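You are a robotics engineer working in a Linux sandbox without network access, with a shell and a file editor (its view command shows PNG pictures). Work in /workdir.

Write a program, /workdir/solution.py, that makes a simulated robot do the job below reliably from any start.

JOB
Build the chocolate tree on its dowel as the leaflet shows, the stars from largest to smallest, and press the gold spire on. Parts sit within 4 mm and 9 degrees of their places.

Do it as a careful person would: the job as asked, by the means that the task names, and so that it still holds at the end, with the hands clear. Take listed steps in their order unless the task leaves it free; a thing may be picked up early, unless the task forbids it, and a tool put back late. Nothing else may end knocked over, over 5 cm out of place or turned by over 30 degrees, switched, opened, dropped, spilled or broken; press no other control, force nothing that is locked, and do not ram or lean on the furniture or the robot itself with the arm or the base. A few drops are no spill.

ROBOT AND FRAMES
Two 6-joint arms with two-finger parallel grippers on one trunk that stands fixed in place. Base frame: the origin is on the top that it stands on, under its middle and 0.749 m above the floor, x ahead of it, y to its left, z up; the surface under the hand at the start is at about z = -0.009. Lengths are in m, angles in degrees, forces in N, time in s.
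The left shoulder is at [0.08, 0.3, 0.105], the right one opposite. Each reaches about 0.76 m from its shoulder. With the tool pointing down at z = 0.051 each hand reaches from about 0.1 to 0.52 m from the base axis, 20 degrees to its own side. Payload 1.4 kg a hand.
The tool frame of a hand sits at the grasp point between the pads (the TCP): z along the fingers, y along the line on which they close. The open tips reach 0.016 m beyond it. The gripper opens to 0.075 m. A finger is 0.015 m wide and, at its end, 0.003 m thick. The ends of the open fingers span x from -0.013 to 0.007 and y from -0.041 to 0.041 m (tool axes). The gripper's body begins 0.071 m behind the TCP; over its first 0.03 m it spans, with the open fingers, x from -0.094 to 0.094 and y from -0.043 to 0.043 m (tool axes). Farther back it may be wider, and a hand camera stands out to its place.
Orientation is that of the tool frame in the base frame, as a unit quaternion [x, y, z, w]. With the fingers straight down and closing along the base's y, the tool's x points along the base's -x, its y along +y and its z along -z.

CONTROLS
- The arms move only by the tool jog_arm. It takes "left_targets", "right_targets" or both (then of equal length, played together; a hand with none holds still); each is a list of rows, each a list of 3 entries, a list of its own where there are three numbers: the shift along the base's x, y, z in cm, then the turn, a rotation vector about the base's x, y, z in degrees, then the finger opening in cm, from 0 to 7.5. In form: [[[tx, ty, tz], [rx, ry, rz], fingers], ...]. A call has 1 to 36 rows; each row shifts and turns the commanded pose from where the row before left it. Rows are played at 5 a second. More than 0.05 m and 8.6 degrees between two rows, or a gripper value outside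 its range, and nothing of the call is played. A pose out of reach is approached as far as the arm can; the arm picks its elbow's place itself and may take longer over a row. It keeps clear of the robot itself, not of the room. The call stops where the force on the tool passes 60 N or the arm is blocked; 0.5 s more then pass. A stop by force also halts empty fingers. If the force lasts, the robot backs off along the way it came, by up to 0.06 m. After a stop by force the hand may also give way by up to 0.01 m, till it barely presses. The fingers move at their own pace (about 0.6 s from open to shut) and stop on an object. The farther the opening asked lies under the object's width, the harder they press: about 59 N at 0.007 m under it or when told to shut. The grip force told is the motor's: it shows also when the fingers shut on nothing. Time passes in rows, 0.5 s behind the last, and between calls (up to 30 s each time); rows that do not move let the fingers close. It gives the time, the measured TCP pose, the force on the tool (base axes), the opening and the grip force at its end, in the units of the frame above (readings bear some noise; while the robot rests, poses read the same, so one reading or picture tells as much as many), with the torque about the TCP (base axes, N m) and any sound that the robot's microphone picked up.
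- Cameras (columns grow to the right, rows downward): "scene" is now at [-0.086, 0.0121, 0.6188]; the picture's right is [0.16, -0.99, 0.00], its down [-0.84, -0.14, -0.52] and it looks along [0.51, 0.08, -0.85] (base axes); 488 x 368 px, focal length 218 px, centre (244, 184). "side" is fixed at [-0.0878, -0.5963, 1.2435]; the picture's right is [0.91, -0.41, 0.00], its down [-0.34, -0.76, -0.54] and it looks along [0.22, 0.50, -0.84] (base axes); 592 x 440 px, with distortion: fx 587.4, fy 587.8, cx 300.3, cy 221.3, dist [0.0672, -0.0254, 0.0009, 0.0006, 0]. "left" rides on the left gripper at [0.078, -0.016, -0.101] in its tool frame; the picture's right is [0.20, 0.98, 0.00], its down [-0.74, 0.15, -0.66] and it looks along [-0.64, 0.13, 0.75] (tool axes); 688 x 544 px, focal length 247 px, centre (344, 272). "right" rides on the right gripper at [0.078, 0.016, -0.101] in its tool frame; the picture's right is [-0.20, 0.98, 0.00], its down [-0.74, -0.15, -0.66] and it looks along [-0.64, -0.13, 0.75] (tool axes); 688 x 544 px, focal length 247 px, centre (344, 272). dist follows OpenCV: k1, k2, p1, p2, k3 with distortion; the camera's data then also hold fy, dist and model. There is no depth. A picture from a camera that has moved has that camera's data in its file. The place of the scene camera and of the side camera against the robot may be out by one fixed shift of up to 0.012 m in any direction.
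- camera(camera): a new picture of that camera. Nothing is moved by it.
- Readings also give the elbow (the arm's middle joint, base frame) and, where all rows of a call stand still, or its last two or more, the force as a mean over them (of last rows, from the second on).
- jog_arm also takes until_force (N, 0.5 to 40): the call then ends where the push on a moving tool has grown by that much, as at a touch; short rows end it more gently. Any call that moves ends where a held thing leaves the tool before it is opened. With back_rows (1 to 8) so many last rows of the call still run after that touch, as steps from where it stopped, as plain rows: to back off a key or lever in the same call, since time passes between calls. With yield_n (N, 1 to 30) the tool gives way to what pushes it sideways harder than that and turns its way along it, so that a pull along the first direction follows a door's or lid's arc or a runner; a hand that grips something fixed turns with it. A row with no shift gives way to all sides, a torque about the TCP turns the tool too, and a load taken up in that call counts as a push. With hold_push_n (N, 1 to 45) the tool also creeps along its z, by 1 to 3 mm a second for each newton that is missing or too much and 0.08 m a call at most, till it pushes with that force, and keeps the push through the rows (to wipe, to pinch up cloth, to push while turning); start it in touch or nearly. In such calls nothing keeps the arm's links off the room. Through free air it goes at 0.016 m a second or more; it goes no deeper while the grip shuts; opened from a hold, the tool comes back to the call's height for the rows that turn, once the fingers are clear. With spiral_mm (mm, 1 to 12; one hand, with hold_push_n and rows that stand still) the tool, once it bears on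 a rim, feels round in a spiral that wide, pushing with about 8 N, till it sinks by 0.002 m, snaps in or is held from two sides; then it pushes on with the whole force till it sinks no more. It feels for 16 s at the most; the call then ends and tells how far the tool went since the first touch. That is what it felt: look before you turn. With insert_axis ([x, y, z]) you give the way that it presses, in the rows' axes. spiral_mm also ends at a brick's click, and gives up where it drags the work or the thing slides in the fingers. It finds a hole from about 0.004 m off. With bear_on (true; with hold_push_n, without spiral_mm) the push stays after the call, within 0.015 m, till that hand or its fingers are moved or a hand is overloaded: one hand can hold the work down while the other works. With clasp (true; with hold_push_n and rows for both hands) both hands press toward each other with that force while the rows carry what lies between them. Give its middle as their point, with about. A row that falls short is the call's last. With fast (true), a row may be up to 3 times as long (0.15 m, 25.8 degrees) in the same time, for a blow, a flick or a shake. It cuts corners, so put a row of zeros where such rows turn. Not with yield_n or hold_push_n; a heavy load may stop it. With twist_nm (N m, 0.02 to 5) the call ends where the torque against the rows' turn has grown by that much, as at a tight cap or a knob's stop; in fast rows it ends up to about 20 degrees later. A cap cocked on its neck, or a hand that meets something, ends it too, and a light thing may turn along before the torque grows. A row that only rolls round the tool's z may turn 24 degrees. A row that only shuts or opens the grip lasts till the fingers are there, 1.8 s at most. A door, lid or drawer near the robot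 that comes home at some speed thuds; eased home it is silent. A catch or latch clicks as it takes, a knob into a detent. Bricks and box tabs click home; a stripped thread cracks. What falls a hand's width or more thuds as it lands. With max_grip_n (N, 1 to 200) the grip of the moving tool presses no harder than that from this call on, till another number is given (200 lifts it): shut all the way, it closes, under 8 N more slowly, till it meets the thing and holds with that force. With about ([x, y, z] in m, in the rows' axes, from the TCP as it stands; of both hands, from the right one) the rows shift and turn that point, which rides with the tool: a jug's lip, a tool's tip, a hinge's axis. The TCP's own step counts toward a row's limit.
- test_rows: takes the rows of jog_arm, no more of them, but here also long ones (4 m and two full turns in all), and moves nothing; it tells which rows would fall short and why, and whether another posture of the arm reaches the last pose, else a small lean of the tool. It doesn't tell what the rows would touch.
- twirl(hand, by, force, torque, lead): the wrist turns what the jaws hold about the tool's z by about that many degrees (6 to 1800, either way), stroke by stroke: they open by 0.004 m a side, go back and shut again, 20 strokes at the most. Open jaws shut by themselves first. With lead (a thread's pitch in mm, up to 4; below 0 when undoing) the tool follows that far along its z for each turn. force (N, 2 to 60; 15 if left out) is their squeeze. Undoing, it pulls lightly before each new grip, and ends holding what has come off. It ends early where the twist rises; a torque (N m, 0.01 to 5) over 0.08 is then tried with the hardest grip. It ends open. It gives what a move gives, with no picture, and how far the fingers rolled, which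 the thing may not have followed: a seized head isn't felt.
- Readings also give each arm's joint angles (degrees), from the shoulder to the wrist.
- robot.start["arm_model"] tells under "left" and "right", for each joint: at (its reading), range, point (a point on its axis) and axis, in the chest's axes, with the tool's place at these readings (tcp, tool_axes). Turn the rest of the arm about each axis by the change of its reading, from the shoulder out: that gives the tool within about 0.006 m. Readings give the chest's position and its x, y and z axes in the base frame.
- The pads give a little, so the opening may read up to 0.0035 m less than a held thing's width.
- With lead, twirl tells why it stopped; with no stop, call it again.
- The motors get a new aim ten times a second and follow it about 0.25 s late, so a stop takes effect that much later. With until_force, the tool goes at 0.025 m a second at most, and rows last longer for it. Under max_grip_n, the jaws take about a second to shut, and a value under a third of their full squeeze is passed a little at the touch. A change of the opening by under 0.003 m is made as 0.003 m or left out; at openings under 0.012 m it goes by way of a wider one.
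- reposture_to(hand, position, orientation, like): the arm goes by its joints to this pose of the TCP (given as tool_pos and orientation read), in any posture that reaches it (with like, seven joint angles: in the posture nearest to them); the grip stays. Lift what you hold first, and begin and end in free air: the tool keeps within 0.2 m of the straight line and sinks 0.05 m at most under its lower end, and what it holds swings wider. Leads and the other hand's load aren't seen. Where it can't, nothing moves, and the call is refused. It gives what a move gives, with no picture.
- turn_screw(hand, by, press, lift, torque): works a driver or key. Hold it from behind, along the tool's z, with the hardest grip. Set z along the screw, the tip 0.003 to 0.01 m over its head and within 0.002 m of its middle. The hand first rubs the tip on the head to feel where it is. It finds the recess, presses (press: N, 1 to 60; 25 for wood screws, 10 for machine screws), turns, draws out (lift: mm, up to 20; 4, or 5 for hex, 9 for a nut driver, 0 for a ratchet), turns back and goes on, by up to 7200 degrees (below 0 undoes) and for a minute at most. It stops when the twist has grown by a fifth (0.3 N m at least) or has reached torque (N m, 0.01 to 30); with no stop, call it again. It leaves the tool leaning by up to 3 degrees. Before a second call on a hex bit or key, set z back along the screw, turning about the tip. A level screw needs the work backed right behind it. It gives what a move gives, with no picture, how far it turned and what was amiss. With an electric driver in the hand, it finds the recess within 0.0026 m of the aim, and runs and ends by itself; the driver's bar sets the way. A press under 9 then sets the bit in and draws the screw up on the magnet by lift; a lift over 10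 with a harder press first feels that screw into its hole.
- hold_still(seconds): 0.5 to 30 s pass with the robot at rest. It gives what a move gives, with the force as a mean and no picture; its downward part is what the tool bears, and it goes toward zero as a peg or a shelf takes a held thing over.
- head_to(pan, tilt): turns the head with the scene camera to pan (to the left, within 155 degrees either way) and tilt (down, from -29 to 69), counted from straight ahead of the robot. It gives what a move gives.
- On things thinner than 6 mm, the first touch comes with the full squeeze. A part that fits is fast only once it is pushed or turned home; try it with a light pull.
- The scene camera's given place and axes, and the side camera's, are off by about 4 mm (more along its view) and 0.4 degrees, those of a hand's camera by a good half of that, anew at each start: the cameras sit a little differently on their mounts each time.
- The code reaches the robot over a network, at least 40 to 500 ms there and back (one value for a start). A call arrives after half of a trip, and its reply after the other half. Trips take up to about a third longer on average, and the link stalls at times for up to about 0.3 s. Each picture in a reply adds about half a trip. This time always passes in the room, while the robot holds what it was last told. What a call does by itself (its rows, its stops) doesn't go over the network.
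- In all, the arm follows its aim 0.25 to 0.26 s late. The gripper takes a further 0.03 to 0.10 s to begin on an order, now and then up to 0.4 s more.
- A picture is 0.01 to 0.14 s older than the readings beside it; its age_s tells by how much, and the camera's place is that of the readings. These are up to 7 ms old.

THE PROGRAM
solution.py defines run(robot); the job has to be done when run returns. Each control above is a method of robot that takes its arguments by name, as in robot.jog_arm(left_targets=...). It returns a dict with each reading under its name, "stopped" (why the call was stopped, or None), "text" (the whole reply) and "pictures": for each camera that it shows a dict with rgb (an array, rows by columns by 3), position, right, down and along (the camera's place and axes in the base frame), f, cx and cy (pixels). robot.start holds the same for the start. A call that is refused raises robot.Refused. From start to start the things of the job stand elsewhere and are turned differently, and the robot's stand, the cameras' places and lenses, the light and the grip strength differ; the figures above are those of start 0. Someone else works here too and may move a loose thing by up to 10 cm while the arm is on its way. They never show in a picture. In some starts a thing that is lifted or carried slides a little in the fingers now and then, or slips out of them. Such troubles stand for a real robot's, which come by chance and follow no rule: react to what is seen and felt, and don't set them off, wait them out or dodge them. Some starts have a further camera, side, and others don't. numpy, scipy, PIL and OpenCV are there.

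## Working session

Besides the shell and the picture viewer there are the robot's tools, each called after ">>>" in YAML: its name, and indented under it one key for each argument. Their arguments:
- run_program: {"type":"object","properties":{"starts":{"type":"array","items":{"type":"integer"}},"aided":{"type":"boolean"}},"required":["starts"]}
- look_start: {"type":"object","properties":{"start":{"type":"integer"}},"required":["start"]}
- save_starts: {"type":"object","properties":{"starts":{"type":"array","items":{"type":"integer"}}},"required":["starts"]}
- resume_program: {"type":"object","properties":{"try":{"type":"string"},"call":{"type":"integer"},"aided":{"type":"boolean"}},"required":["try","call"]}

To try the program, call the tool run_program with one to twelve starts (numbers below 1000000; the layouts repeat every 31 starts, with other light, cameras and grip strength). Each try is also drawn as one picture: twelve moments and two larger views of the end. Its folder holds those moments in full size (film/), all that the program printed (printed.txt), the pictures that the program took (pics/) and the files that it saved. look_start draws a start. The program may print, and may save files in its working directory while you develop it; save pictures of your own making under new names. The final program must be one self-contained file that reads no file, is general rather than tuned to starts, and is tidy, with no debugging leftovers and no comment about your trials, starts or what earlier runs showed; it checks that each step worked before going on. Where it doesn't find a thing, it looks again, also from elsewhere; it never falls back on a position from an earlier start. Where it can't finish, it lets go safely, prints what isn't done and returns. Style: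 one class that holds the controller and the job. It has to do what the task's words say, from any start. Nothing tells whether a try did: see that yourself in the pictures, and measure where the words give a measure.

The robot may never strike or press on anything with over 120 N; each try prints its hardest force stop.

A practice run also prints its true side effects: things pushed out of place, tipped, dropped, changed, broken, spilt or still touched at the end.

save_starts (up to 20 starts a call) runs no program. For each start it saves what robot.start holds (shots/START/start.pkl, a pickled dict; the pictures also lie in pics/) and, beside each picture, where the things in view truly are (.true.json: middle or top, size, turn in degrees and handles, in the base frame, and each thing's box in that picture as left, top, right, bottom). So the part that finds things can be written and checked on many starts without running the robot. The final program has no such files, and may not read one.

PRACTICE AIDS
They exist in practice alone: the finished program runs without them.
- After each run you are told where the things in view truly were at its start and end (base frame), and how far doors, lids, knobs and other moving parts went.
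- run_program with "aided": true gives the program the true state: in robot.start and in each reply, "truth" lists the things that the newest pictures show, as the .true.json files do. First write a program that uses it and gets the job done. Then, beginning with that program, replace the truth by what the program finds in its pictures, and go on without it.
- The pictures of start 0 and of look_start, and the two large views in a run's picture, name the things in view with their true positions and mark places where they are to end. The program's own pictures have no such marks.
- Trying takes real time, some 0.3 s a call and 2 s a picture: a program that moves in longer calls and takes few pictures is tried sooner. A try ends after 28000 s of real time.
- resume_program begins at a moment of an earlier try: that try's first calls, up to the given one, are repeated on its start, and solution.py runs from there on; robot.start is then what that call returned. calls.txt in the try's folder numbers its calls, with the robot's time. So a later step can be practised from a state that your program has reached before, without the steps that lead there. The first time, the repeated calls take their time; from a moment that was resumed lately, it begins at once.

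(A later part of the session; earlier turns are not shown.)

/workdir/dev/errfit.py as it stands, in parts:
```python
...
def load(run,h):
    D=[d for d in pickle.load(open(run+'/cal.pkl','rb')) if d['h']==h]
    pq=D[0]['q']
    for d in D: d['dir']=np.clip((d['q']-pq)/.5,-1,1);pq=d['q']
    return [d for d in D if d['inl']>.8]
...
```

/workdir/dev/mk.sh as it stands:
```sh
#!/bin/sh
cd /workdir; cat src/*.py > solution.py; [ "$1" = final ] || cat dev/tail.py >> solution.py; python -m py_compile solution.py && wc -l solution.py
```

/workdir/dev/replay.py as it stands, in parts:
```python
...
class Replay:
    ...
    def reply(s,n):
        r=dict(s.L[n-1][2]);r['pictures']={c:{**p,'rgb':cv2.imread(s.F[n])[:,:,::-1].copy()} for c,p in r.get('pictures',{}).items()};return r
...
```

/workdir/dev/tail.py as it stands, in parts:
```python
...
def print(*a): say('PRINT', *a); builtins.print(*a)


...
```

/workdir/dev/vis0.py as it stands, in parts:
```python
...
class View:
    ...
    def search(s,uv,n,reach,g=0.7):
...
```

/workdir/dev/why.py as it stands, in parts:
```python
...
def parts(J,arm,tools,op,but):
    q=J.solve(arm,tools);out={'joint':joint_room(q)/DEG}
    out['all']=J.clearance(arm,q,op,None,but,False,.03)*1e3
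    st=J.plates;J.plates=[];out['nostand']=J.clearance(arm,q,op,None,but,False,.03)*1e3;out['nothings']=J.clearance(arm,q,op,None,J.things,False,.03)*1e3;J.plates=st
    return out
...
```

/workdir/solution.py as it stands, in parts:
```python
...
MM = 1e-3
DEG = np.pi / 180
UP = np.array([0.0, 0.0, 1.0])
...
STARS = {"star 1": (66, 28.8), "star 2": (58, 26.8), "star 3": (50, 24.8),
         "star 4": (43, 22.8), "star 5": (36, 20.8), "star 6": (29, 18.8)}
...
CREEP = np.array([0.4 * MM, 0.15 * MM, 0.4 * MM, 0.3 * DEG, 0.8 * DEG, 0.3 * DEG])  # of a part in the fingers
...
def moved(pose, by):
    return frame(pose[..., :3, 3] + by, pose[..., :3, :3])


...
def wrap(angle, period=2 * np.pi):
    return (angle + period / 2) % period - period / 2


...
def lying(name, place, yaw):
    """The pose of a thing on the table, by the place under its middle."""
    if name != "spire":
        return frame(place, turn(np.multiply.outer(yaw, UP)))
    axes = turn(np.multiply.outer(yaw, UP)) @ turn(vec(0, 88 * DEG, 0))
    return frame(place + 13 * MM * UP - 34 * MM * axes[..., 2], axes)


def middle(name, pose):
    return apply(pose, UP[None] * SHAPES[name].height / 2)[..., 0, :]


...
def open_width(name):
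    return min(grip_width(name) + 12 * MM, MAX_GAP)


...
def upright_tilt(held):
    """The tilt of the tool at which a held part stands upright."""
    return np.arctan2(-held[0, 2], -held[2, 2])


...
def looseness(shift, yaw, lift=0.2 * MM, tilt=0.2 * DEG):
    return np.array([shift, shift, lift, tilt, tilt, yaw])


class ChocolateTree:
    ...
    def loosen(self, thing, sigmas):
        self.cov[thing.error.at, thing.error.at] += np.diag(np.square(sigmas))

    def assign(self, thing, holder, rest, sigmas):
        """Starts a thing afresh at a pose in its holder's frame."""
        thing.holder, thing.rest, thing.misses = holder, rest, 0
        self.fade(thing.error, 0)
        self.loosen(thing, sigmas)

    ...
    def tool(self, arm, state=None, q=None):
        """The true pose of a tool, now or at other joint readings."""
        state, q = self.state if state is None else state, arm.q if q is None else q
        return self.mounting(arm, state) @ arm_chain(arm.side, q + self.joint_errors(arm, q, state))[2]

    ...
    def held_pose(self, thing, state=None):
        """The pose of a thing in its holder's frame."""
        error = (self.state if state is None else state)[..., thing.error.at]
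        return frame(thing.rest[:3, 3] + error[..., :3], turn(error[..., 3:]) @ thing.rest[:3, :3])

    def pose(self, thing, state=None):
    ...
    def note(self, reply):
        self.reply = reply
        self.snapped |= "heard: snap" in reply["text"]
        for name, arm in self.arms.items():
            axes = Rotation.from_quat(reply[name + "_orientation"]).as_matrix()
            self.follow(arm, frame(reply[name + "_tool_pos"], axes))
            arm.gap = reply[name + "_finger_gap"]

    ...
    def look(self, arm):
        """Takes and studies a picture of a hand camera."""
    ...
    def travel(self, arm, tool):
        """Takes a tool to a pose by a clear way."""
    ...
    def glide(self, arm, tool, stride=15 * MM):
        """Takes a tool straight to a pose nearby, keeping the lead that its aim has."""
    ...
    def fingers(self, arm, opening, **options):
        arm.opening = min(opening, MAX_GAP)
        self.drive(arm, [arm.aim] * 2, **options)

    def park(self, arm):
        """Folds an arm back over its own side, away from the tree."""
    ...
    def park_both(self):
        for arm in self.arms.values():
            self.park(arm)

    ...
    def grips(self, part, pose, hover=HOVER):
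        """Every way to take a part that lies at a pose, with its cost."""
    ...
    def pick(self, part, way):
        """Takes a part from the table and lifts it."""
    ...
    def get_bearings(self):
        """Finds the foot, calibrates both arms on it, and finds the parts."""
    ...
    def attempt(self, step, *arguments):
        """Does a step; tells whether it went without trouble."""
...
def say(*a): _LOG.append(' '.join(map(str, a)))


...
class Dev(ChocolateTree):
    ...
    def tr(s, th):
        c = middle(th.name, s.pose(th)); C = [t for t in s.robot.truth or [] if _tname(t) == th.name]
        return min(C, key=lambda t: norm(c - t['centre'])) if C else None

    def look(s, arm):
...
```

```bash
cd /workdir; cat > /tmp/a.py <<'EOF'
import pickle,sys
for st,a,b in ((0,61,68),(13,66,74),(5,273,277),(5,559,563),(1,72,76)):
    start,L=pickle.load(open(f'/workdir/runs/018_start{st}/log.pkl','rb'));print('==',st)
    for n in range(a,b):
        name,k,r=L[n-1];h=[x for x in k if 'targets' in x]
        if h: h=h[0][:-8];print(n,k.get('max_grip_n'),k[h+'_targets'][-1][2],r['clock'],r[h+'_finger_gap'],r[h+'_gripper_force'],[l[:200] for l in r['text'].split('\n') if not l.startswith(('left','right','clock','chest','head'))])
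EOF
python /tmp/a.py; for s in 3 8 16; do cat runs/015_start$s/printed.txt | head -3; done
```

```text
== 0
61 None 4.960074010082661 87.5 0.05 0.0 []
62 25 0 89.4 0.0315 20.5 []
63 None 0 90.4 0.0288 19.2 []
64 None 0 91.4 0.0271 22.0 []
65 None 0 92.3 0.0262 20.0 []
66 None 0 93.3 0.0258 20.4 []
67 None 4.960000000000001 94.5 0.0498 0.0 []
== 13
66 None 4.962613906828268 98.5 0.05 0.0 []
67 None 4.962613906828268 99.3 0.05 0.0 []
68 25 0 100.8 0.0304 16.7 []
69 None 0 101.8 0.0264 23.5 []
70 None 0 102.8 0.0238 20.8 []
71 None 0 103.8 0.0224 20.9 []
72 None 0 104.8 0.0214 21.1 []
73 None 4.960000000000001 105.9 0.0492 0.1 []
== 5
273 None 4.0071113303564 395.4 0.0403 0.0 []
274 25 0 397.6 0.0248 21.6 []
275 None 0 399.2 0.0241 21.2 []
276 None 0 400.3 0.0241 21.8 []
== 5
559 None 4.005445600312364 806.7 0.0403 0.2 []
560 25 0 808.6 0.0248 21.6 []
561 None 0 809.7 0.0241 20.3 []
562 None 0 810.8 0.0241 20.5 []
== 1
72 None 4.960373075618097 112.0 0.0501 0.1 []
73 None 4.960373075618097 112.7 0.0501 0.1 []
74 25 0 114.3 0.0367 24.4 []
75 None 0 115.2 0.0367 24.4 []
tilt 0.0 7.126474805231483e-17
4:5.3/23.1 7:5.5/23.1 10:6.8/22.1 13:10.2/22.1 16:14.5/21.8 20:16.6/20.8 25:22.3/18.5
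stack 0 snapped False calls 57 pics 11 clock 92.9 cpu 8
tilt -5.0 2.633863678417175e-17
4:5.0/23.8 7:4.7/23.8 10:9.2/23.5 13:9.4/23.5 16:14.4/23.2 20:21.3/22.9 25:21.6/22.9 30:27.0/22.9 40:33.3/22.9 50:44.4/22.9 60:53.8/22.3
stack 0 snapped False calls 88 pics 15 clock 146.6 cpu 9
tilt 0.0 1.0597297122668988e-16
4:4.5/22.8 7:4.3/22.8 10:10.1/22.6 13:10.2/22.6 16:12.7/21.7 20:15.5/20.5 25:20.4/18.2
stack 0 snapped False calls 59 pics 11 clock 84.0 cpu 8
```

View /workdir/runs/018_start0/film.png

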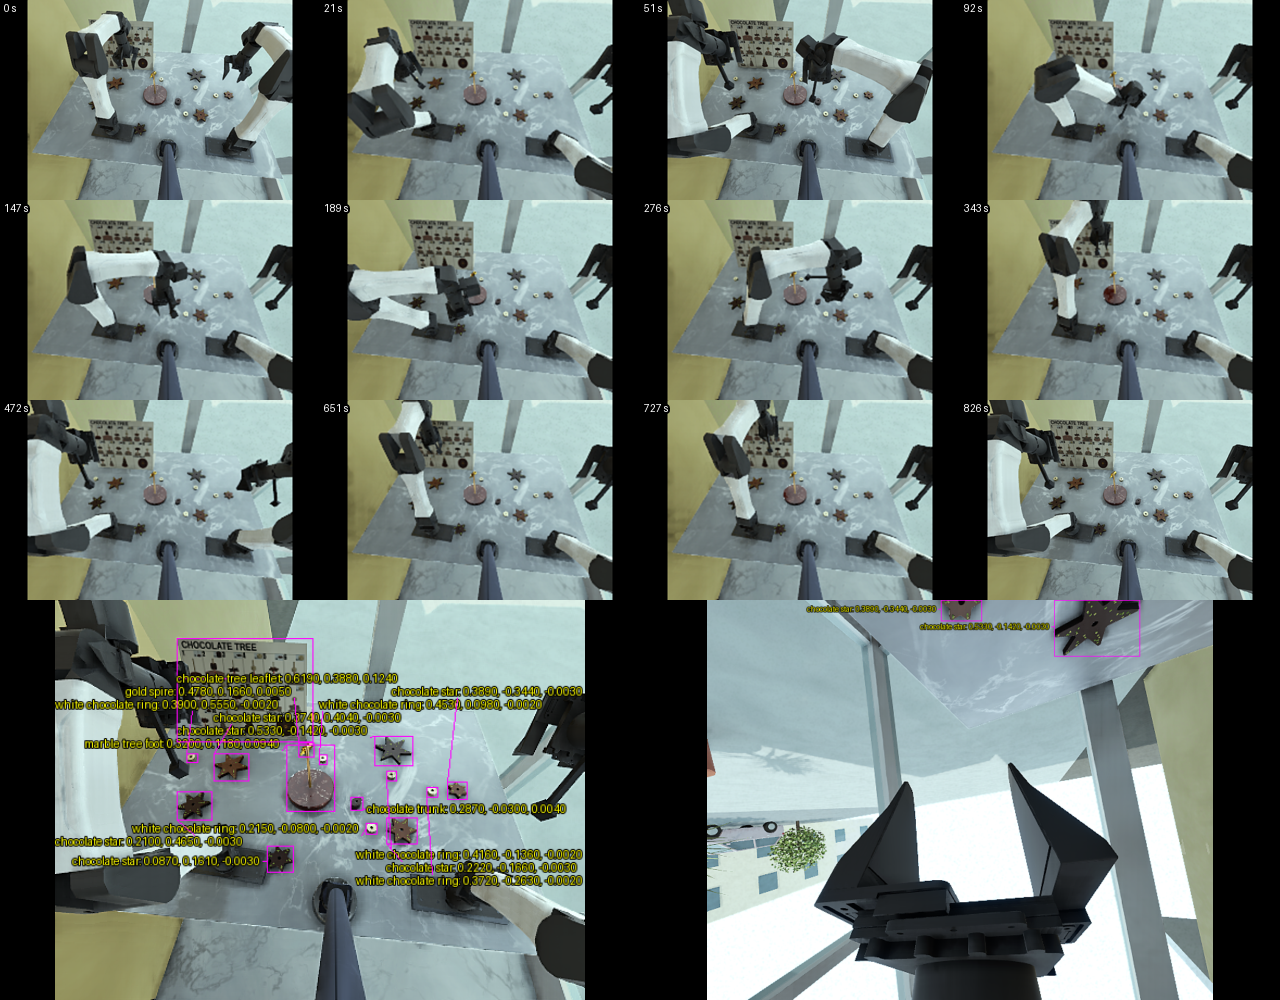

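```bash
cd /workdir; cat > dev/x3.py <<'EOF'

def grip_force(name): return 11 if name in STARS else 8
class Dev(Dev):
    def run(s):
        s.get_bearings()
        for part in s.parts[:7] + s.parts[7::2] + s.parts[12:]:
            if part.holder is s.table: s.attempt(s.one, part)
            for a in s.arms.values():
                if a.load: s.attempt(s.put_down, a)

    def one(s, part):
        s.park_both(); s.target = part; spot = middle(part.name, s.pose(part)) * [1, 1, 0]; yaw = None
        way = min(s.grips(part, s.pose(part)), key=lambda w: w.cost + 3 * (w.tilt - .6 * (part.name != 'spire')) ** 2); arm = way.arm
        s.pick(part, way); o = ['EXP', part.name, arm.name[0], 'rel%.0f' % wrap(way.heading / DEG - s.tr(part)['yaw'], 180)]
        def droop(): s.loosen(part, 3 * CREEP); s.look(arm); o.append('d%.1f' % ((upright_tilt(s.held_pose(part)) - way.tilt) / DEG))
        def gap(): o.append('%.0f/%.1f' % (s.reply[arm.name + '_gripper_force'], arm.gap * 1e3))
        here = s.tool(arm); gap()
        if part.name in ('star 1', 'star 2', 'star 3'):
            droop(); s.park(arm); s.travel(arm, here); droop(); s.note(s.robot.hold_still(seconds=20)); droop()
        s.glide(arm, moved(here, -(way.hover - 2 * MM) * UP))
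        arm.load = None
        for f in (16, 25, 40, 40):
            s.fingers(arm, 0, max_grip_n=f); gap()
        s.assign(part, s.table, lying(part.name, spot, 0), looseness(3 * MM, 20 * DEG))
        s.fingers(arm, open_width(part.name)); s.glide(arm, here); say(*o)
EOF
dev/mk.sh; cat dev/x3.py >> solution.py
```

```text
1857 solution.py
```

>>> run_program:
  starts: [0,5,16,7]
  aided: true

```text
start 0: the program ran to its end; ended at 572 s after 379 calls; force stops 0; side effects: tr trunk broken; picture: runs/019_start0/film.png
truly, at the start (base frame, m): marble tree foot middle [0.32, 0.118, 0.094], turned -64.0 degrees; chocolate trunk middle [0.288, -0.029, 0.004], turned -113.0 degrees; chocolate star middle [0.533, -0.142, -0.003], turned -158.0 degrees; white chocolate ring middle [0.215, -0.08, -0.002], turned 97.0 degrees; chocolate star middle [0.374, 0.404, -0.003], turned -86.0 degrees; white chocolate ring middle [0.453, 0.098, -0.002], turned 10.0 degrees; chocolate star middle [0.21, 0.465, -0.003], turned 109.0 degrees; white chocolate ring middle [0.416, -0.136, -0.002], turned 171.0 degrees; chocolate star middle [0.222, -0.166, -0.003], turned 36.0 degrees; white chocolate ring middle [0.372, -0.263, -0.002], turned 44.0 degrees; chocolate star middle [0.087, 0.161, -0.003], turned -155.0 degrees; white chocolate ring middle [0.39, 0.555, -0.002], turned -32.0 degrees; chocolate star middle [0.389, -0.344, -0.003], turned -57.0 degrees; gold spire middle [0.478, 0.166, 0.005], turned -25.0 degrees; chocolate tree leaflet middle [0.619, 0.388, 0.124], turned -86.0 degrees
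truly, at the end (base frame, m): marble tree foot middle [0.32, 0.118, 0.094], turned -64.0 degrees; chocolate trunk middle [0.287, -0.029, 0.004], turned -114.0 degrees; chocolate star middle [0.534, -0.141, -0.003], turned -158.0 degrees; white chocolate ring middle [0.215, -0.08, -0.002], turned 97.0 degrees; chocolate star middle [0.375, 0.405, -0.003], turned -87.0 degrees; white chocolate ring middle [0.453, 0.098, -0.002], turned 10.0 degrees; chocolate star middle [0.21, 0.465, -0.003], turned 110.0 degrees; white chocolate ring middle [0.416, -0.135, -0.002], turned 170.0 degrees; chocolate star middle [0.222, -0.165, -0.003], turned 37.0 degrees; white chocolate ring middle [0.37, -0.263, -0.002], turned 45.0 degrees; chocolate star middle [0.087, 0.162, -0.003], turned -156.0 degrees; white chocolate ring middle [0.389, 0.554, -0.002], turned -32.0 degrees; chocolate star middle [0.389, -0.344, -0.003], turned -57.0 degrees; gold spire middle [0.476, 0.165, 0.004], turned -103.0 degrees; chocolate tree leaflet middle [0.619, 0.388, 0.124], turned -86.0 degrees
stack 0 snapped False calls 379 pics 67 clock 571.6 cpu 25

start 5: the program ran to its end; ended at 535 s after 335 calls; force stops 0; side effects: tr ring1 broken; tr ring2 broken; tr ring3 broken; picture: runs/019_start5/film.png
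truly, at the start (base frame, m): marble tree foot middle [0.289, -0.058, 0.095], turned -90.0 degrees; chocolate trunk middle [0.184, 0.175, 0.005], turned 6.0 degrees; chocolate star middle [0.393, -0.367, -0.002], turned 27.0 degrees; white chocolate ring middle [0.341, 0.182, -0.001], turned -24.0 degrees; chocolate star middle [0.382, 0.087, -0.002], turned -4.0 degrees; white chocolate ring middle [0.434, -0.056, -0.001], turned -169.0 degrees; chocolate star middle [0.247, 0.318, -0.002], turned -166.0 degrees; white chocolate ring middle [0.41, -0.13, -0.001], turned 31.0 degrees; chocolate star middle [0.302, -0.214, -0.002], turned -96.0 degrees; white chocolate ring middle [0.487, -0.152, -0.001], turned -73.0 degrees; chocolate star middle [0.374, 0.268, -0.002], turned -172.0 degrees; white chocolate ring middle [0.264, 0.194, -0.001], turned 145.0 degrees; chocolate star middle [0.376, -0.531, -0.002], turned -17.0 degrees; gold spire middle [0.154, -0.227, 0.006], turned 40.0 degrees; chocolate tree leaflet middle [0.611, 0.209, 0.125], turned -92.0 degrees
truly, at the end (base frame, m): marble tree foot middle [0.272, -0.047, 0.095], turned -89.0 degrees; chocolate trunk middle [0.183, 0.176, 0.005], turned 6.0 degrees; chocolate star middle [0.393, -0.367, -0.002], turned 27.0 degrees; white chocolate ring middle [0.341, 0.182, -0.001], turned -24.0 degrees; chocolate star middle [0.396, 0.083, -0.002], turned -11.0 degrees; white chocolate ring middle [0.434, -0.056, -0.001], turned -169.0 degrees; chocolate star middle [0.247, 0.318, -0.002], turned -167.0 degrees; white chocolate ring middle [0.409, -0.131, -0.001], turned 31.0 degrees; chocolate star middle [0.304, -0.214, -0.002], turned -97.0 degrees; white chocolate ring middle [0.487, -0.154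, -0.001], turned -72.0 degrees; chocolate star middle [0.374, 0.268, -0.002], turned -172.0 degrees; white chocolate ring middle [0.264, 0.194, -0.001], turned 145.0 degrees; chocolate star middle [0.376, -0.531, -0.002], turned -18.0 degrees; gold spire middle [0.223, -0.165, 0.006], turned -31.0 degrees; chocolate tree leaflet middle [0.611, 0.209, 0.125], turned -92.0 degrees
Trouble: the star 2 slipped out of the fingers.
Trouble: the star 3 slipped out of the fingers.
Trouble: the spire isn't where it was.
stack 0 snapped False calls 335 pics 56 clock 534.5 cpu 25

start 16: the program ran to its end; ended at 172 s after 122 calls; force stops 0; side effects: tr ring0 is still touched; picture: runs/019_start16/film.png
truly, at the start (base frame, m): marble tree foot middle [0.346, 0.091, 0.1], turned -81.0 degrees; chocolate trunk middle [0.224, 0.153, 0.01], turned 87.0 degrees; chocolate star middle [0.621, -0.132, 0.003], turned -111.0 degrees; white chocolate ring middle [0.265, 0.224, 0.004], turned 87.0 degrees; chocolate star middle [0.296, 0.379, 0.003], turned 35.0 degrees; white chocolate ring middle [0.448, -0.082, 0.004], turned 107.0 degrees; chocolate star middle [0.445, 0.291, 0.003], turned 94.0 degrees; white chocolate ring middle [0.296, -0.194, 0.004], turned 142.0 degrees; chocolate star middle [0.559, 0.034, 0.003], turned -51.0 degrees; white chocolate ring middle [0.365, -0.243, 0.004], turned 132.0 degrees; chocolate star middle [0.495, 0.422, 0.003], turned 114.0 degrees; white chocolate ring middle [0.373, -0.058, 0.004], turned -124.0 degrees; chocolate star middle [0.197, 0.057, 0.003], turned -111.0 degrees; gold spire middle [0.409, -0.148, 0.01], turned 120.0 degrees; chocolate tree leaflet middle [0.653, 0.313, 0.129], turned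 -93.0 degrees
truly, at the end (base frame, m): 
Trouble: the star 1 slipped out of the fingers.
Traceback (most recent call last):
  File "solution.py", line 1852, in run
    J = Dev(spy); J.run()
                  ~~~~~^^
  File "solution.py", line 1864, in run
    if part.holder is s.table: s.attempt(s.one, part)
                               ~~~~~~~~~^^^^^^^^^^^^^
  File "solution.py", line 1717, in attempt
    step(*arguments)
    ~~~~^^^^^^^^^^^^
  File "solution.py", line 1871, in one
    s.pick(part, way); o = ['EXP', part.name, arm.name[0], 'rel%.0f' % wrap(way.heading / DEG - s.tr(part)['yaw'], 180)]
                                                                                                ~~~~~~~~~~^^^^^^^
TypeError: 'NoneType' object is not subscriptable

stack 0 snapped False calls 122 pics 28 clock 172.3 cpu 12

start 7: the program ran to its end; ended at 585 s after 344 calls; force stops 0; side effects: none; picture: runs/019_start7/film.png
truly, at the start (base frame, m): marble tree foot middle [0.41, 0.102, 0.097], turned -166.0 degrees; chocolate trunk middle [0.272, 0.278, 0.007], turned 114.0 degrees; chocolate star middle [0.241, -0.266, 0.0], turned -13.0 degrees; white chocolate ring middle [0.426, 0.369, 0.001], turned 114.0 degrees; chocolate star middle [0.555, 0.243, 0.0], turned -149.0 degrees; white chocolate ring middle [0.184, 0.155, 0.001], turned 78.0 degrees; chocolate star middle [0.396, 0.478, 0.0], turned -50.0 degrees; white chocolate ring middle [0.473, -0.132, 0.001], turned -122.0 degrees; chocolate star middle [0.267, -0.02, 0.0], turned -168.0 degrees; white chocolate ring middle [0.438, -0.081, 0.001], turned 25.0 degrees; chocolate star middle [0.628, 0.383, 0.0], turned 140.0 degrees; white chocolate ring middle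 [0.607, 0.112, 0.001], turned 63.0 degrees; chocolate star middle [0.12, -0.145, 0.0], turned 58.0 degrees; gold spire middle [0.508, -0.039, 0.008], turned 69.0 degrees; chocolate tree leaflet middle [0.789, 0.092, 0.127], turned -136.0 degrees
truly, at the end (base frame, m): marble tree foot middle [0.41, 0.102, 0.097], turned -166.0 degrees; chocolate trunk middle [0.272, 0.275, 0.007], turned 114.0 degrees; chocolate star middle [0.241, -0.268, 0.0], turned -13.0 degrees; white chocolate ring middle [0.426, 0.369, 0.001], turned 114.0 degrees; chocolate star middle [0.556, 0.242, 0.0], turned -149.0 degrees; white chocolate ring middle [0.185, 0.155, 0.001], turned 79.0 degrees; chocolate star middle [0.399, 0.48, 0.0], turned -49.0 degrees; white chocolate ring middle [0.472, -0.133, 0.001], turned -122.0 degrees; chocolate star middle [0.266, -0.019, 0.0], turned -168.0 degrees; white chocolate ring middle [0.44, -0.076, 0.001], turned 25.0 degrees; chocolate star middle [0.628, 0.382, 0.0], turned 143.0 degrees; white chocolate ring middle [0.607, 0.112, 0.001], turned 63.0 degrees; chocolate star middle [0.119, -0.145, 0.0], turned 58.0 degrees; gold spire middle [0.509, -0.039, 0.008], turned -1.0 degrees; chocolate tree leaflet middle [0.789, 0.092, 0.127], turned -136.0 degrees
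Trouble: the star 5 slipped out of the fingers.
stack 0 snapped False calls 344 pics 60 clock 584.9 cpu 18
```

```bash
cd /workdir; for d in runs/019*; do echo $d; grep EXP $d/dev.txt; done
```

```text
runs/019_start0
EXP trunk l rel53 9/35.9 11/34.7 19/30.9 28/25.8 32/22.7
EXP star 1 r rel-33 14/68.9 d13.0 d13.0 d13.0 13/68.9 21/68.5 33/68.3 34/68.3
EXP ring r rel40 7/26.9 16/26.5 22/26.2 34/26.0 34/26.0
EXP star 2 l rel89 12/60.9 d0.3 d0.5 d0.8 12/60.9 22/60.5 33/60.1 33/60.1
EXP ring l rel77 10/26.7 10/26.7 21/26.2 34/26.0 34/26.0
EXP star 3 l rel-31 13/52.7 d0.8 d0.8 d1.1 13/52.7 22/52.5 34/52.3 33/52.3
EXP ring r rel-44 9/26.7 16/26.2 22/26.2 34/25.8 34/25.8
EXP star 4 l rel88 11/46.0 11/46.0 21/45.6 34/45.4 34/45.4
EXP star 5 r rel89 11/38.9 11/38.9 22/38.6 34/38.2 34/38.2
EXP star 6 r rel29 11/31.9 10/31.9 21/31.7 34/31.5 34/31.5
EXP spire l rel63 5/23.1 14/22.7 22/22.3 34/22.1 33/22.1
runs/019_start16
EXP trunk r rel-12 12/37.0 12/37.0 22/36.8 34/36.6 33/36.6
    s.pick(part, way); o = ['EXP', part.name, arm.name[0], 'rel%.0f' % wrap(way.heading / DEG - s.tr(part)['yaw'], 180)]
runs/019_start5
EXP trunk r rel69 7/37.4 15/37.1 23/36.7 34/36.4 34/36.4
EXP star 1 r rel-29 12/68.8 d-0.1 d0.1 d0.7 12/68.8 21/68.4 33/68.0 33/68.0
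EXP ring r rel-1 11/27.0 10/27.0 21/25.9 33/23.4 30/22.0
EXP ring r rel34 8/26.6 15/25.9 20/24.8 32/22.3 32/20.5
EXP ring r rel87 10/27.0 11/27.0 22/25.2 31/22.0 32/20.2
EXP star 4 l rel32 9/46.1 16/45.7 23/45.4 33/45.0 33/45.0
EXP star 5 l rel-30 10/38.9 10/38.9 21/38.5 34/38.2 34/38.2
EXP star 6 r rel-29 10/32.0 11/32.0 22/31.7 35/31.7 35/31.7
runs/019_start7
EXP trunk l rel-69 7/37.4 15/37.1 25/36.7 30/36.0 30/36.0
EXP star 1 l rel-90 14/69.4 d-0.2 d0.8 d1.7 13/69.4 26/69.0 33/68.7 32/68.7
EXP ring r rel5 10/26.9 10/26.9 26/26.5 33/26.5 32/26.5
EXP star 2 l rel-30 9/61.5 d-0.3 d0.2 d0.9 14/61.2 20/60.9 31/60.9 32/60.9
EXP ring r rel-43 11/26.5 11/26.5 26/25.8 32/25.8 32/25.8
EXP star 3 l rel90 13/53.4 d0.5 d5.0 d5.6 13/53.4 26/52.7 33/52.7 32/52.7
EXP ring r rel-4 7/27.2 14/26.9 26/26.5 32/26.5 33/26.5
EXP star 4 l rel-89 11/46.2 12/46.2 21/45.9 32/45.6 32/45.6
EXP star 6 l rel30 12/32.0 12/32.0 21/32.0 33/32.0 33/32.0
EXP spire r rel2 10/22.8 10/22.8 26/22.1 32/22.1 32/22.1
```

```bash
cd /workdir; for s in 5 16 7; do grep -B5 -A1 'slipped' runs/019_start$s/dev.txt | cut -c1-260; echo; done; grep -B7 'EXP star 1' runs/019_start0/dev.txt | cut -c1-150;  grep -B7 'EXP star 3' runs/019_start7/dev.txt | cut -c1-150
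```

```text
  look 159 l droop fits 9 known 15 | star 2 q0.86 n216 [-6.1  3.7  1.9] tilt0 yaw1 | foot q0.78 n321 [-6.2  3.8  3. ] tilt0
  look 164 l droop fits 10 known 15 | star 2 q0.82 n212 [-6.2  4.1  2.8] tilt6 yaw0 | foot q0.78 n308 [-6.2  3.9  3. ] tilt0
  look 166 l droop fits 10 known 15 | star 2 q0.81 n212 [-6.5  4.2  2.1] tilt6 yaw0 | foot q0.77 n310 [-6.3  3.9  3. ] tilt0
   ! 167 stopped in row 7 (left hand): the held thing left the tool; the commanded pose is now the measured one []
  FORGET 167 star 2
PRINT Trouble: the star 2 slipped out of the fingers.
  look 172 r confirm fits 5 known 14 | ring q0.86 n106 [-6.2  5.8  2.9] tilt0
--
  look 199 r confirm fits 4 known 14 | star 3 q0.90 n280 [-9.4  3.7  2.8] tilt0 yaw1
  look 206 r confirm fits 4 known 14 | star 3 q0.88 n244 [-9.4  3.8  2.8] tilt0 yaw1
  grasp 217 True 52.6 11.6
   ! 218 stopped in row 7 (right hand): the held thing left the tool; the commanded pose is now the measured one []
  FORGET 218 star 3
PRINT Trouble: the star 3 slipped out of the fingers.
  look 224 r confirm fits 2 known 13 | ring q0.84 n105 [-5.9  5.5  2.9] tilt0

  grasp 93 True 68.9 10.4
  look 95 r pick fits 3 known 15 | star 1 MISS [ 6.9  5.  21.8] tilt22 yaw-1 | foot MISS [2.1 1.5 0.5] tilt0
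  look 96 r droop fits 3 known 15 | star 1 MISS [ 6.9  4.9 21.8] tilt22 yaw-1 | foot MISS [2.1 1.5 0.4] tilt0
   ! 100 stopped in row 27 (right hand): the held thing left the tool; the commanded pose is now the measured one []
  FORGET 100 star 1
PRINT Trouble: the star 1 slipped out of the fingers.
  look 105 r confirm fits 6 known 14 | ring q0.83 n105

  look 280 l confirm fits 2 known 15 | star 5 q0.86 n201 [-10.7  -0.6   1.7] tilt0 yaw0
  look 283 l confirm fits 2 known 15 | star 5 q0.89 n174 [-10.6  -0.5   1.7] tilt0 yaw0
  grasp 289 True 39.1 10.8
   ! 290 stopped in row 7 (left hand): the held thing left the tool; the commanded pose is now the measured one []
  FORGET 290 star 5
PRINT Trouble: the star 5 slipped out of the fingers.
  look 296 l confirm fits 3 known 14 | star 6 q0.77 n173 [-7.3 -7.3  2. ] tilt0 yaw-0

  look 111 r confirm fits 2 known 15 | star 1 q0.88 n358 [ -5.3 -15.8   0.7] tilt0 yaw-1
  look 113 r confirm fits 2 known 15 | star 1 q0.89 n298 [ -5.2 -15.8   0.8] tilt0 yaw-1
  grasp 116 True 68.9 13.0
  look 118 r pick fits 2 known 15 | star 1 q0.72 n231 [ -2.5 -15.7  28.5] tilt24 yaw-1 | foot MISS [ 0.2 -9.9  1. ] tilt0
  look 119 r droop fits 2 known 15 | star 1 q0.75 n230 [ -2.4 -15.8  27.6] tilt24 yaw-1 | foot MISS [ 0.2 -9.9  1. ] tilt0
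  look 124 r droop fits 2 known 15 | star 1 q0.78 n228 [ -2.2 -15.4  28.1] tilt25 yaw-0 | foot MISS [ 0.2 -9.9  1.1] tilt0
  look 126 r droop fits 2 known 15 | star 1 q0.78 n228 [ -2.7 -15.3  28.2] tilt25 yaw-0 | foot MISS [ 0.2 -9.9  1.1] tilt0
EXP star 1 r rel-33 14/68.9 d13.0 d13.0 d13.0 13/68.9 21/68.5 33/68.3 34/68.3
  look 196 l confirm fits 3 known 15 | star 3 q0.82 n263 [-11.6  -2.7   1.2] tilt0 yaw1
  look 199 l confirm fits 3 known 15 | star 3 q0.89 n226 [-11.6  -2.6   1.4] tilt0 yaw1
  grasp 208 True 53.4 12.0
  look 210 l pick fits 3 known 15 | star 3 q0.88 n175 [-11.4  -2.4   1.6] tilt1 yaw0 | foot MISS [-8.2 -3.1  1.6] tilt0
  look 211 l droop fits 3 known 15 | star 3 q0.89 n173 [-11.4  -2.4   1.6] tilt1 yaw0 | foot MISS [-8.2 -3.1  1.6] tilt0
  look 216 l droop fits 4 known 15 | star 3 q0.83 n171 [-10.9  -1.5   1.6] tilt6 yaw0 | foot MISS [-8.3 -3.2  1.6] tilt0
  look 218 l droop fits 4 known 15 | star 3 q0.83 n172 [-10.9  -1.5   0.9] tilt7 yaw0 | foot MISS [-8.3 -3.3  1.6] tilt0
EXP star 3 l rel90 13/53.4 d0.5 d5.0 d5.6 13/53.4 26/52.7 33/52.7 32/52.7
```

```bash
cd /workdir; cat > dev/brief.py <<'EOF'
import sys,glob,re
for d in sorted(sum([glob.glob('/workdir/runs/%s*'%a) for a in sys.argv[1:]],[])):
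    print('==',d[14:]);L=open(d+'/dev.txt').read().split('\n');cur=None;n=0;out=[]
    for l in L:
        if l.startswith('PLAN'):
            w=l.split();out.append(' '.join(w[1:2]+w[3:]).replace('star ','s').replace('cost ','c').replace('left','L').replace('right','R').split('[')[0].strip())
        elif ' thread ' in l: out[-1]+='.' if not re.search(r'known \d+ \| [a-z]+( \d)? MISS',l) else l.split()[2]
        elif l.startswith(('PRINT','   !')) or 'FORGET' in l: out.append('\n  <'+l.strip()[:110]+'>')
        elif 'leave_on' in l and re.search(r'\| (star \d|ring|trunk|spire) MISS',l): out[-1]+='?'
    print(' | '.join(out))
EOF
python dev/brief.py 018_start1 018_start2 018_start5 018_start6 | grep -v "can't be"
```

```text
== 018_start1
57 trunk R h30 a50 c2.5.... | 102 s1 L h280 a35 c0.0...... | 173 ring L h330 a50 c0.6.... | 220 s2 L h367 a35 c0.1......l | 
  <! 266 None ['heard: thud']> | 273 ring L h330 a40 c0.1...... | 330 s3 L h43 a35 c0.1...... | 397 ring R h15 a35 c0.0...... | 451 s4 R h51 a35 c0.0...... | 511 ring L h345 a40 c0.1...... | 558 s5 L h377 a40 c0.1...... | 614 ring L h30 a35 c0.1.... | 661 s6 L h210 a35 c0.4.... | 710 spire L h-110 a50 c5.4 relay | 734 spire L h-42 a0 c0.1.... | 
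  <! 790 None ['heard: snap']>
== 018_start13
52 trunk R h30 a50 c2.5 | 
  <PRINT Trouble: the grip on the trunk went wrong.> | 76 trunk R h30 a50 c2.5 | 
  <FORGET 82 trunk> | 
  <PRINT Trouble: the trunk isn't where it was.> | 
  <FORGET 507 trunk> | 
  <PRINT Trouble: the trunk isn't where it was.> | 
  <PRINT Not done: these parts aren't on the tree: trunk, star 1, ring, star 2, ring, star 3, ring, star 4, ring,>
== 018_start2
49 trunk L h300 a45 c3.4.... | 97 s1 R h361 a45 c0.2........ | 163 ring R h45 a50 c1.0.... | 214 s2 L h26 a35 c0.0...... | 266 ring L h300 a40 c0.1.... | 304 s3 L h114 a35 c0.4...... | 362 ring L h315 a35 c0.0...... | 408 s4 L h364 a35 c0.2...... | 464 ring L h300 a35 c0.0.... | 507 s5 L h40 a35 c0.1...... | 556 ring L h315 a45 c0.8.... | 603 s6 L h313 a45 c0.2...... | 642 spire L h280 a15 c3.2 relay | 669 spire R h41 a0 c0.1............... | 
  <! 757 None ['heard: snap']>
== 018_start5
50 trunk R h15 a50 c3.1.... | 98 s1 R h358 a35 c0.0...... | 160 ring R h15 a40 c1.0.l.. | 201 s2 L h326 a35 c0.1.... | 258 ring R h30 a40 c0.2.... | 312 s3 R h104 a50 c0.9...... | 369 ring R h45 a35 c0.0.... | 417 s4 R h355 a35 c0.2.... | 461 ring R h60 a35 c0.0.... | 506 s5 L h338 a35 c0.0.r.. | 552 ring R h0 a35 c0.1...... | 594 s6 R h313 a35 c0.1.l.. | 638 spire L h-139 a40 c4.9 relay | 668 spire L h-40 a-5 c0.1.... | 
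  <PRINT Trouble: the tree isn't where it was.> | 
  <! 733 None ['heard: snap']>
== 018_start6
50 trunk R h90 a50 c2.5.... | 105 s1 R h380 a35 c0.0...... | 165 ring R h60 a50 c0.7...... | 230 s2 L h359 a35 c0.1...... | 285 ring L h285 a40 c0.1.... | 333 s3 L h68 a40 c0.5.... | 385 ring L h285 a40 c0.1.... | 435 s4 R h352 a35 c0.2.... | 477 ring R h75 a35 c0.0.... | 522 s5 L h368 a40 c0.1.... | 566 ring R h345 a35 c0.0...... | 621 s6 R h371 a35 c0.3...... | 671 spire L h287 a30 c3.3 relay | 
  <PRINT Trouble: the spire isn't where it was.> | 705 spire R h98 a-5 c0.1...... | 
  <! 761 None ['heard: snap']>
```

```bash
cd /workdir; grep -B8 -A2 'thud' runs/018_start1/dev.txt | cut -c1-200; echo; grep -A30 'PLAN 669' runs/018_start2/dev.txt | cut -c1-200; echo; grep -B8 -A8 "tree isn't" runs/018_start5/dev.txt | cut -c1-200; echo; grep -B4 -A3 "spire isn't" runs/018_start6/dev.txt | cut -c1-200
```

```text
  look 235 l pick fits 5 known 15 | star 2 q0.76 n206 [0.7 3.9 3.5] tilt1 yaw-0 | foot MISS [ 0.4 -0.4  4.9] tilt0
  look 238 l thread fits 7 known 15 | star 2 q0.84 n202 [ 0.3 -4.6  3.3] tilt6 yaw1 | foot q0.89 n190 [-0.7  0.6  4.9] tilt0 | off [ 0.9  0.3 17.4] true [ 0.  5. 19.]
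  look 247 r thread fits 8 known 15 | star 2 q0.64 n116 [-0.7 -5.5  4.3] tilt1 yaw0 | foot q0.82 n120 [-0.8  1.   5.1] tilt0 | off [ 0.2 -0.4  4.2] true [0. 6. 5.]
  look 248 l thread fits 6 known 15 | star 2 q0.89 n201 [ 0.1 -5.   3.8] tilt1 yaw1 | foot q0.93 n184 [-1.   1.2  5.1] tilt0 | off [ 1.1 -0.1  3.7] true [0. 6. 5.]
  look 255 l thread fits 6 known 15 | star 2 q0.88 n199 [ 0.3 -4.5  3.5] tilt1 yaw0 | foot q0.96 n182 [-1.2  1.6  5.1] tilt0 | off [ 1.6 -4.2 -2.6] true [ 0.  2. -1.]
  look 258 r thread fits 8 known 15 | star 2 q0.64 n115 [-0.3 -4.   4.2] tilt1 yaw1 | foot q0.83 n119 [-1.1  1.6  5.2] tilt0 | off [-0.3  0.3  4. ] true [-1.  6.  5.]
  look 259 l thread fits 6 known 15 | star 2 q0.86 n201 [ 0.1 -4.   3.8] tilt1 yaw1 | foot q0.94 n183 [-1.2  1.7  5.2] tilt0 | off [0.3 0.3 3.6] true [-1.  6.  5.]
  look 262 l thread fits 5 known 15 | star 2 MISS [-0.1 -4.   0.4] tilt4 yaw-0 | foot q0.94 n184 [-1.4  1.9  5.2] tilt0 | off [ 2.3 -1.  -4.8] true [ 1.  5. -0.]
   ! 266 None ['heard: thud']
  look 269 l leave_on_dowel fits 6 known 15 | foot q0.92 n199 [-1.5  1.1  5.2] tilt0 | star 2 q0.82 n209 [-1.7  1.1  5.1] tilt0 yaw1
PLAN 273 t350 ring left h330 a40 cost 0.1  [46.7  0.5]

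PLAN 669 t1015 spire right h41 a0 cost 0.1  [25.3 -7.1]
  look 672 r confirm fits 7 known 15 | spire q0.80 n135 [-2.8 -8.1  0.5] tilt88
  look 674 r confirm fits 6 known 15 | spire q0.82 n146 [-2.8 -8.1  0.4] tilt88
  grasp 678 True 22.8 7.9
  look 680 r pick fits 7 known 15 | spire q0.87 n123 [-3.  -8.6  0.2] tilt88 | foot q0.88 n74 [-1.4 -7.4  0.7] tilt0
  look 683 r thread fits 7 known 15 | spire q0.87 n122 [-0.9 -6.8  1.5] tilt1 | foot q0.95 n12 [-1.3 -7.6  0.7] tilt0 | off [-2.2  2.2 20.8] true [-2.  2. 20.]
  look 692 l thread fits 8 known 15 | spire q0.95 n58 [-2.1 -7.   1.1] tilt1 | foot q0.98 n31 [-1.3 -7.6  0.7] tilt0 | off [ 0.2 -0.3  2.5] true [ 1. -1.  2.]
  look 693 r thread fits 7 known 15 | spire q0.82 n100 [-1.2 -8.   1.3] tilt1 | foot MISS [-1.3 -7.7  0.7] tilt0 | off [ 1.2 -1.2  2.6] true [ 1. -1.  2.]
  look 699 l thread fits 8 known 15 | spire q1.01 n61 [-1.6 -7.7  0.7] tilt1 | foot q0.98 n31 [-1.3 -7.7  0.7] tilt0 | off [-0.1  0.2  4. ] true [0. 0. 4.]
  look 700 r thread fits 6 known 15 | spire q0.82 n103 [-1.4 -7.8  0.9] tilt1 | foot MISS [-1.3 -7.7  0.7] tilt0 | off [0.1 0.2 4.2] true [0. 0. 4.]
  look 702 r thread fits 6 known 15 | spire q0.80 n74 [-1.4 -7.8  1.7] tilt1 | foot MISS [-1.1 -7.7  0.7] tilt0 | off [-0.3 -0.4 -2. ] true [ 0.  0. -3.]
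  look 706 l thread fits 8 known 15 | spire q0.98 n58 [-1.6 -7.6  0.9] tilt1 | foot q0.98 n32 [-1.1 -7.7  0.7] tilt0 | off [-0.3 -0.   4.2] true [0. 0. 4.]
  look 707 r thread fits 6 known 15 | spire q0.83 n102 [-1.3 -7.6  1. ] tilt1 | foot MISS [-1.1 -7.7  0.7] tilt0 | off [-0.1 -0.   4.3] true [0. 0. 4.]
  look 709 r thread fits 6 known 15 | spire q0.81 n78 [-0.9 -7.7  1.4] tilt1 | foot MISS [-1.  -7.8  0.7] tilt0 | off [-0.8  0.1 -1.3] true [-1.  0. -2.]
  look 716 l thread fits 8 known 15 | spire q0.97 n62 [-1.3 -7.9  0.7] tilt1 | foot q0.98 n32 [-1.  -7.8  0.7] tilt0 | off [-0.1 -0.1  5. ] true [0. 0. 5.]
  look 717 r thread fits 6 known 15 | spire q0.84 n109 [-1.2 -8.1  1. ] tilt1 | foot MISS [-1.1 -7.8  0.7] tilt0 | off [-0.  -0.2  5.3] true [0. 0. 5.]
  look 722 r thread fits 6 known 15 | spire q0.82 n74 [-1.4 -7.5  1.5] tilt1 | foot MISS [-1.4 -7.9  0.7] tilt0 | off [ 1.3 -0.3 -1.2] true [ 1. -1. -2.]
  look 729 l thread fits 8 known 15 | spire q0.99 n57 [-0.8 -7.9  1.4] tilt1 | foot q0.95 n32 [-1.2 -7.9  0.7] tilt0 | off [-0.4  0.   3.7] true [-1.  0.  3.]
  look 730 r thread fits 6 known 15 | spire q0.84 n103 [-0.9 -7.8  1.7] tilt1 | foot MISS [-1.2 -7.9  0.7] tilt0 | off [-0.7  0.1  4. ] true [-1.  0.  3.]
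  look 735 r thread fits 6 known 15 | spire q0.77 n74 [-0.5 -8.   1.6] tilt1 | foot MISS [-0.9 -8.   0.7] tilt0 | off [-0.6 -0.1 -2.1] true [-1.  0. -3.]
  look 740 r leave_on_dowel fits 4 known 15 | foot MISS [-0.6 -6.4  0.7] tilt0 | spire q0.93 n133 [-0.8 -6.8  1.6] tilt0
  look 748 r press fits 1 known 15 | foot MISS [-0.6 -7.2  0.7] tilt0 | spire q0.88 n163 [-0.8 -7.9  1.4] tilt0
  look 754 r press fits 2 known 15 | foot MISS [-1.  -7.5  0.8] tilt0 | spire q0.81 n249 [-1.1 -7.8  1.7] tilt0
  press 756 [1.3, 0.5, 4.4] [325.2 192.3 263.4] [ 0.2 -0.1  0.8 -0.2  0.1  0.6] 0.0
   ! 757 None ['heard: snap']
  press 757 [4.7, 3.3, 8.0] [325.1 192.7 261.8] [ 0.1  0.2  0.3  2.6 -0.   0. ] 0.0
  press 758 [0.7, -0.8, -4.1] [324.4 192.3 271.5] [ 0.2 -0.4  0.4 -0.9  0.3  0.7] 0.0
  look 760 r press fits 1 known 15 | foot MISS [-0.9 -8.5  0.8] tilt0 | spire q0.91 n160 [-0.8 -8.5 -0.1] tilt0

  grasp 679 True 23.0 9.8
  look 681 l pick fits 5 known 15 | spire q0.81 n124 [-5.6  5.8  2.5] tilt87 | foot q0.62 n116 [-6.2  4.4  3.3] tilt0
  look 684 l thread fits 6 known 15 | spire q0.78 n119 [-5.2  3.5  3.4] tilt0 | foot q0.98 n21 [-6.1  4.4  3.4] tilt0 | off [-1.3  3.3 24. ] true [-2.  4. 24.]
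  look 693 r thread fits 7 known 15 | spire q0.98 n57 [-5.   4.3  2.6] tilt1 | foot q0.80 n10 [-6.1  4.4  3.4] tilt0 | off [0.  0.9 3.2] true [-1.  1.  4.]
  look 694 l thread fits 6 known 15 | spire q0.72 n109 [-5.2  4.2  3.1] tilt1 | foot MISS [-6.   4.4  3.4] tilt0 | off [-0.3  0.8  3.7] true [-1.  1.  4.]
  look 701 l thread fits 6 known 15 | spire q0.65 n74 [-5.7  4.4  3.7] tilt1 | foot MISS [-6.   4.4  3.4] tilt0 | off [-0.   0.4 -4.7] true [-1.  0. -5.]
  look 707 l leave_on_dowel fits 3 known 15 | foot MISS [-5.3  3.   3.4] tilt0 | spire q0.78 n126 [-4.9  2.1  3. ] tilt0
  look 715 r press fits 0 known 15 | foot MISS [-5.3  3.   3.4] tilt0 | spire MISS [-4.9  2.1  3. ] tilt0
PRINT Trouble: the tree isn't where it was.
  glance 718 foot True [0.1 0.2]
  look 722 r press fits 1 known 15 | foot MISS [-5.1  3.9  3.4] tilt0 | spire q0.93 n162 [-5.   3.2  2.8] tilt0
  look 726 r press fits 2 known 15 | foot MISS [-5.   4.2  3.4] tilt0 | spire q0.81 n238 [-4.8  3.7  2.6] tilt0
  press 729 [1.3, -0.5, 2.5] [216.6   0.7 264. ] [-0.2  0.7  0.4  0.3 -0.2  0.1] 0.0
  press 730 [-1.1, -1.3, 5.5] [216.8   0.6 263.3] [ 0.   0.6  0.4  2.4  0.1 -0.3] 0.0
  press 731 [-0.6, -1.8, 8.4] [216.8   0.8 262.4] [-0.2  0.8  0.9  2.2 -0.   0.4] 0.0
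  press 732 [0.1, -0.5, 12.6] [216.8   0.6 261.7] [-0.2  1.2  0.8  4.  -0.2 -0. ] 0.0
   ! 733 None ['heard: snap']

  look 690 l pick fits 10 known 15 | spire q0.83 n117 [ 9.7 -3.3 -0.3] tilt87 | foot q0.65 n65 [7.9 0.1 0.4] tilt0
  look 694 l put_down fits 11 known 15 | spire q0.81 n122 [ 8.3 -0.2 -0.5] tilt88 | foot q0.79 n125 [7.9 0.1 0.4] tilt0
  look 700 l confirm fits 9 known 15 | spire MISS [ 1.4 -1.5  0.4] tilt88
  look 703 l inspect fits 1 known 15 | spire q0.85 n136 [6.9 0.6 0.3] tilt88
PRINT Trouble: the spire isn't where it was.
PLAN 705 t942 spire right h98 a-5 cost 0.1  [17.  -2.1]
  look 708 r confirm fits 4 known 15 | spire q0.79 n126 [5.7 0.5 0.1] tilt88
  look 711 r confirm fits 4 known 15 | spire q0.82 n149 [5.7 0.7 0.1] tilt88
```

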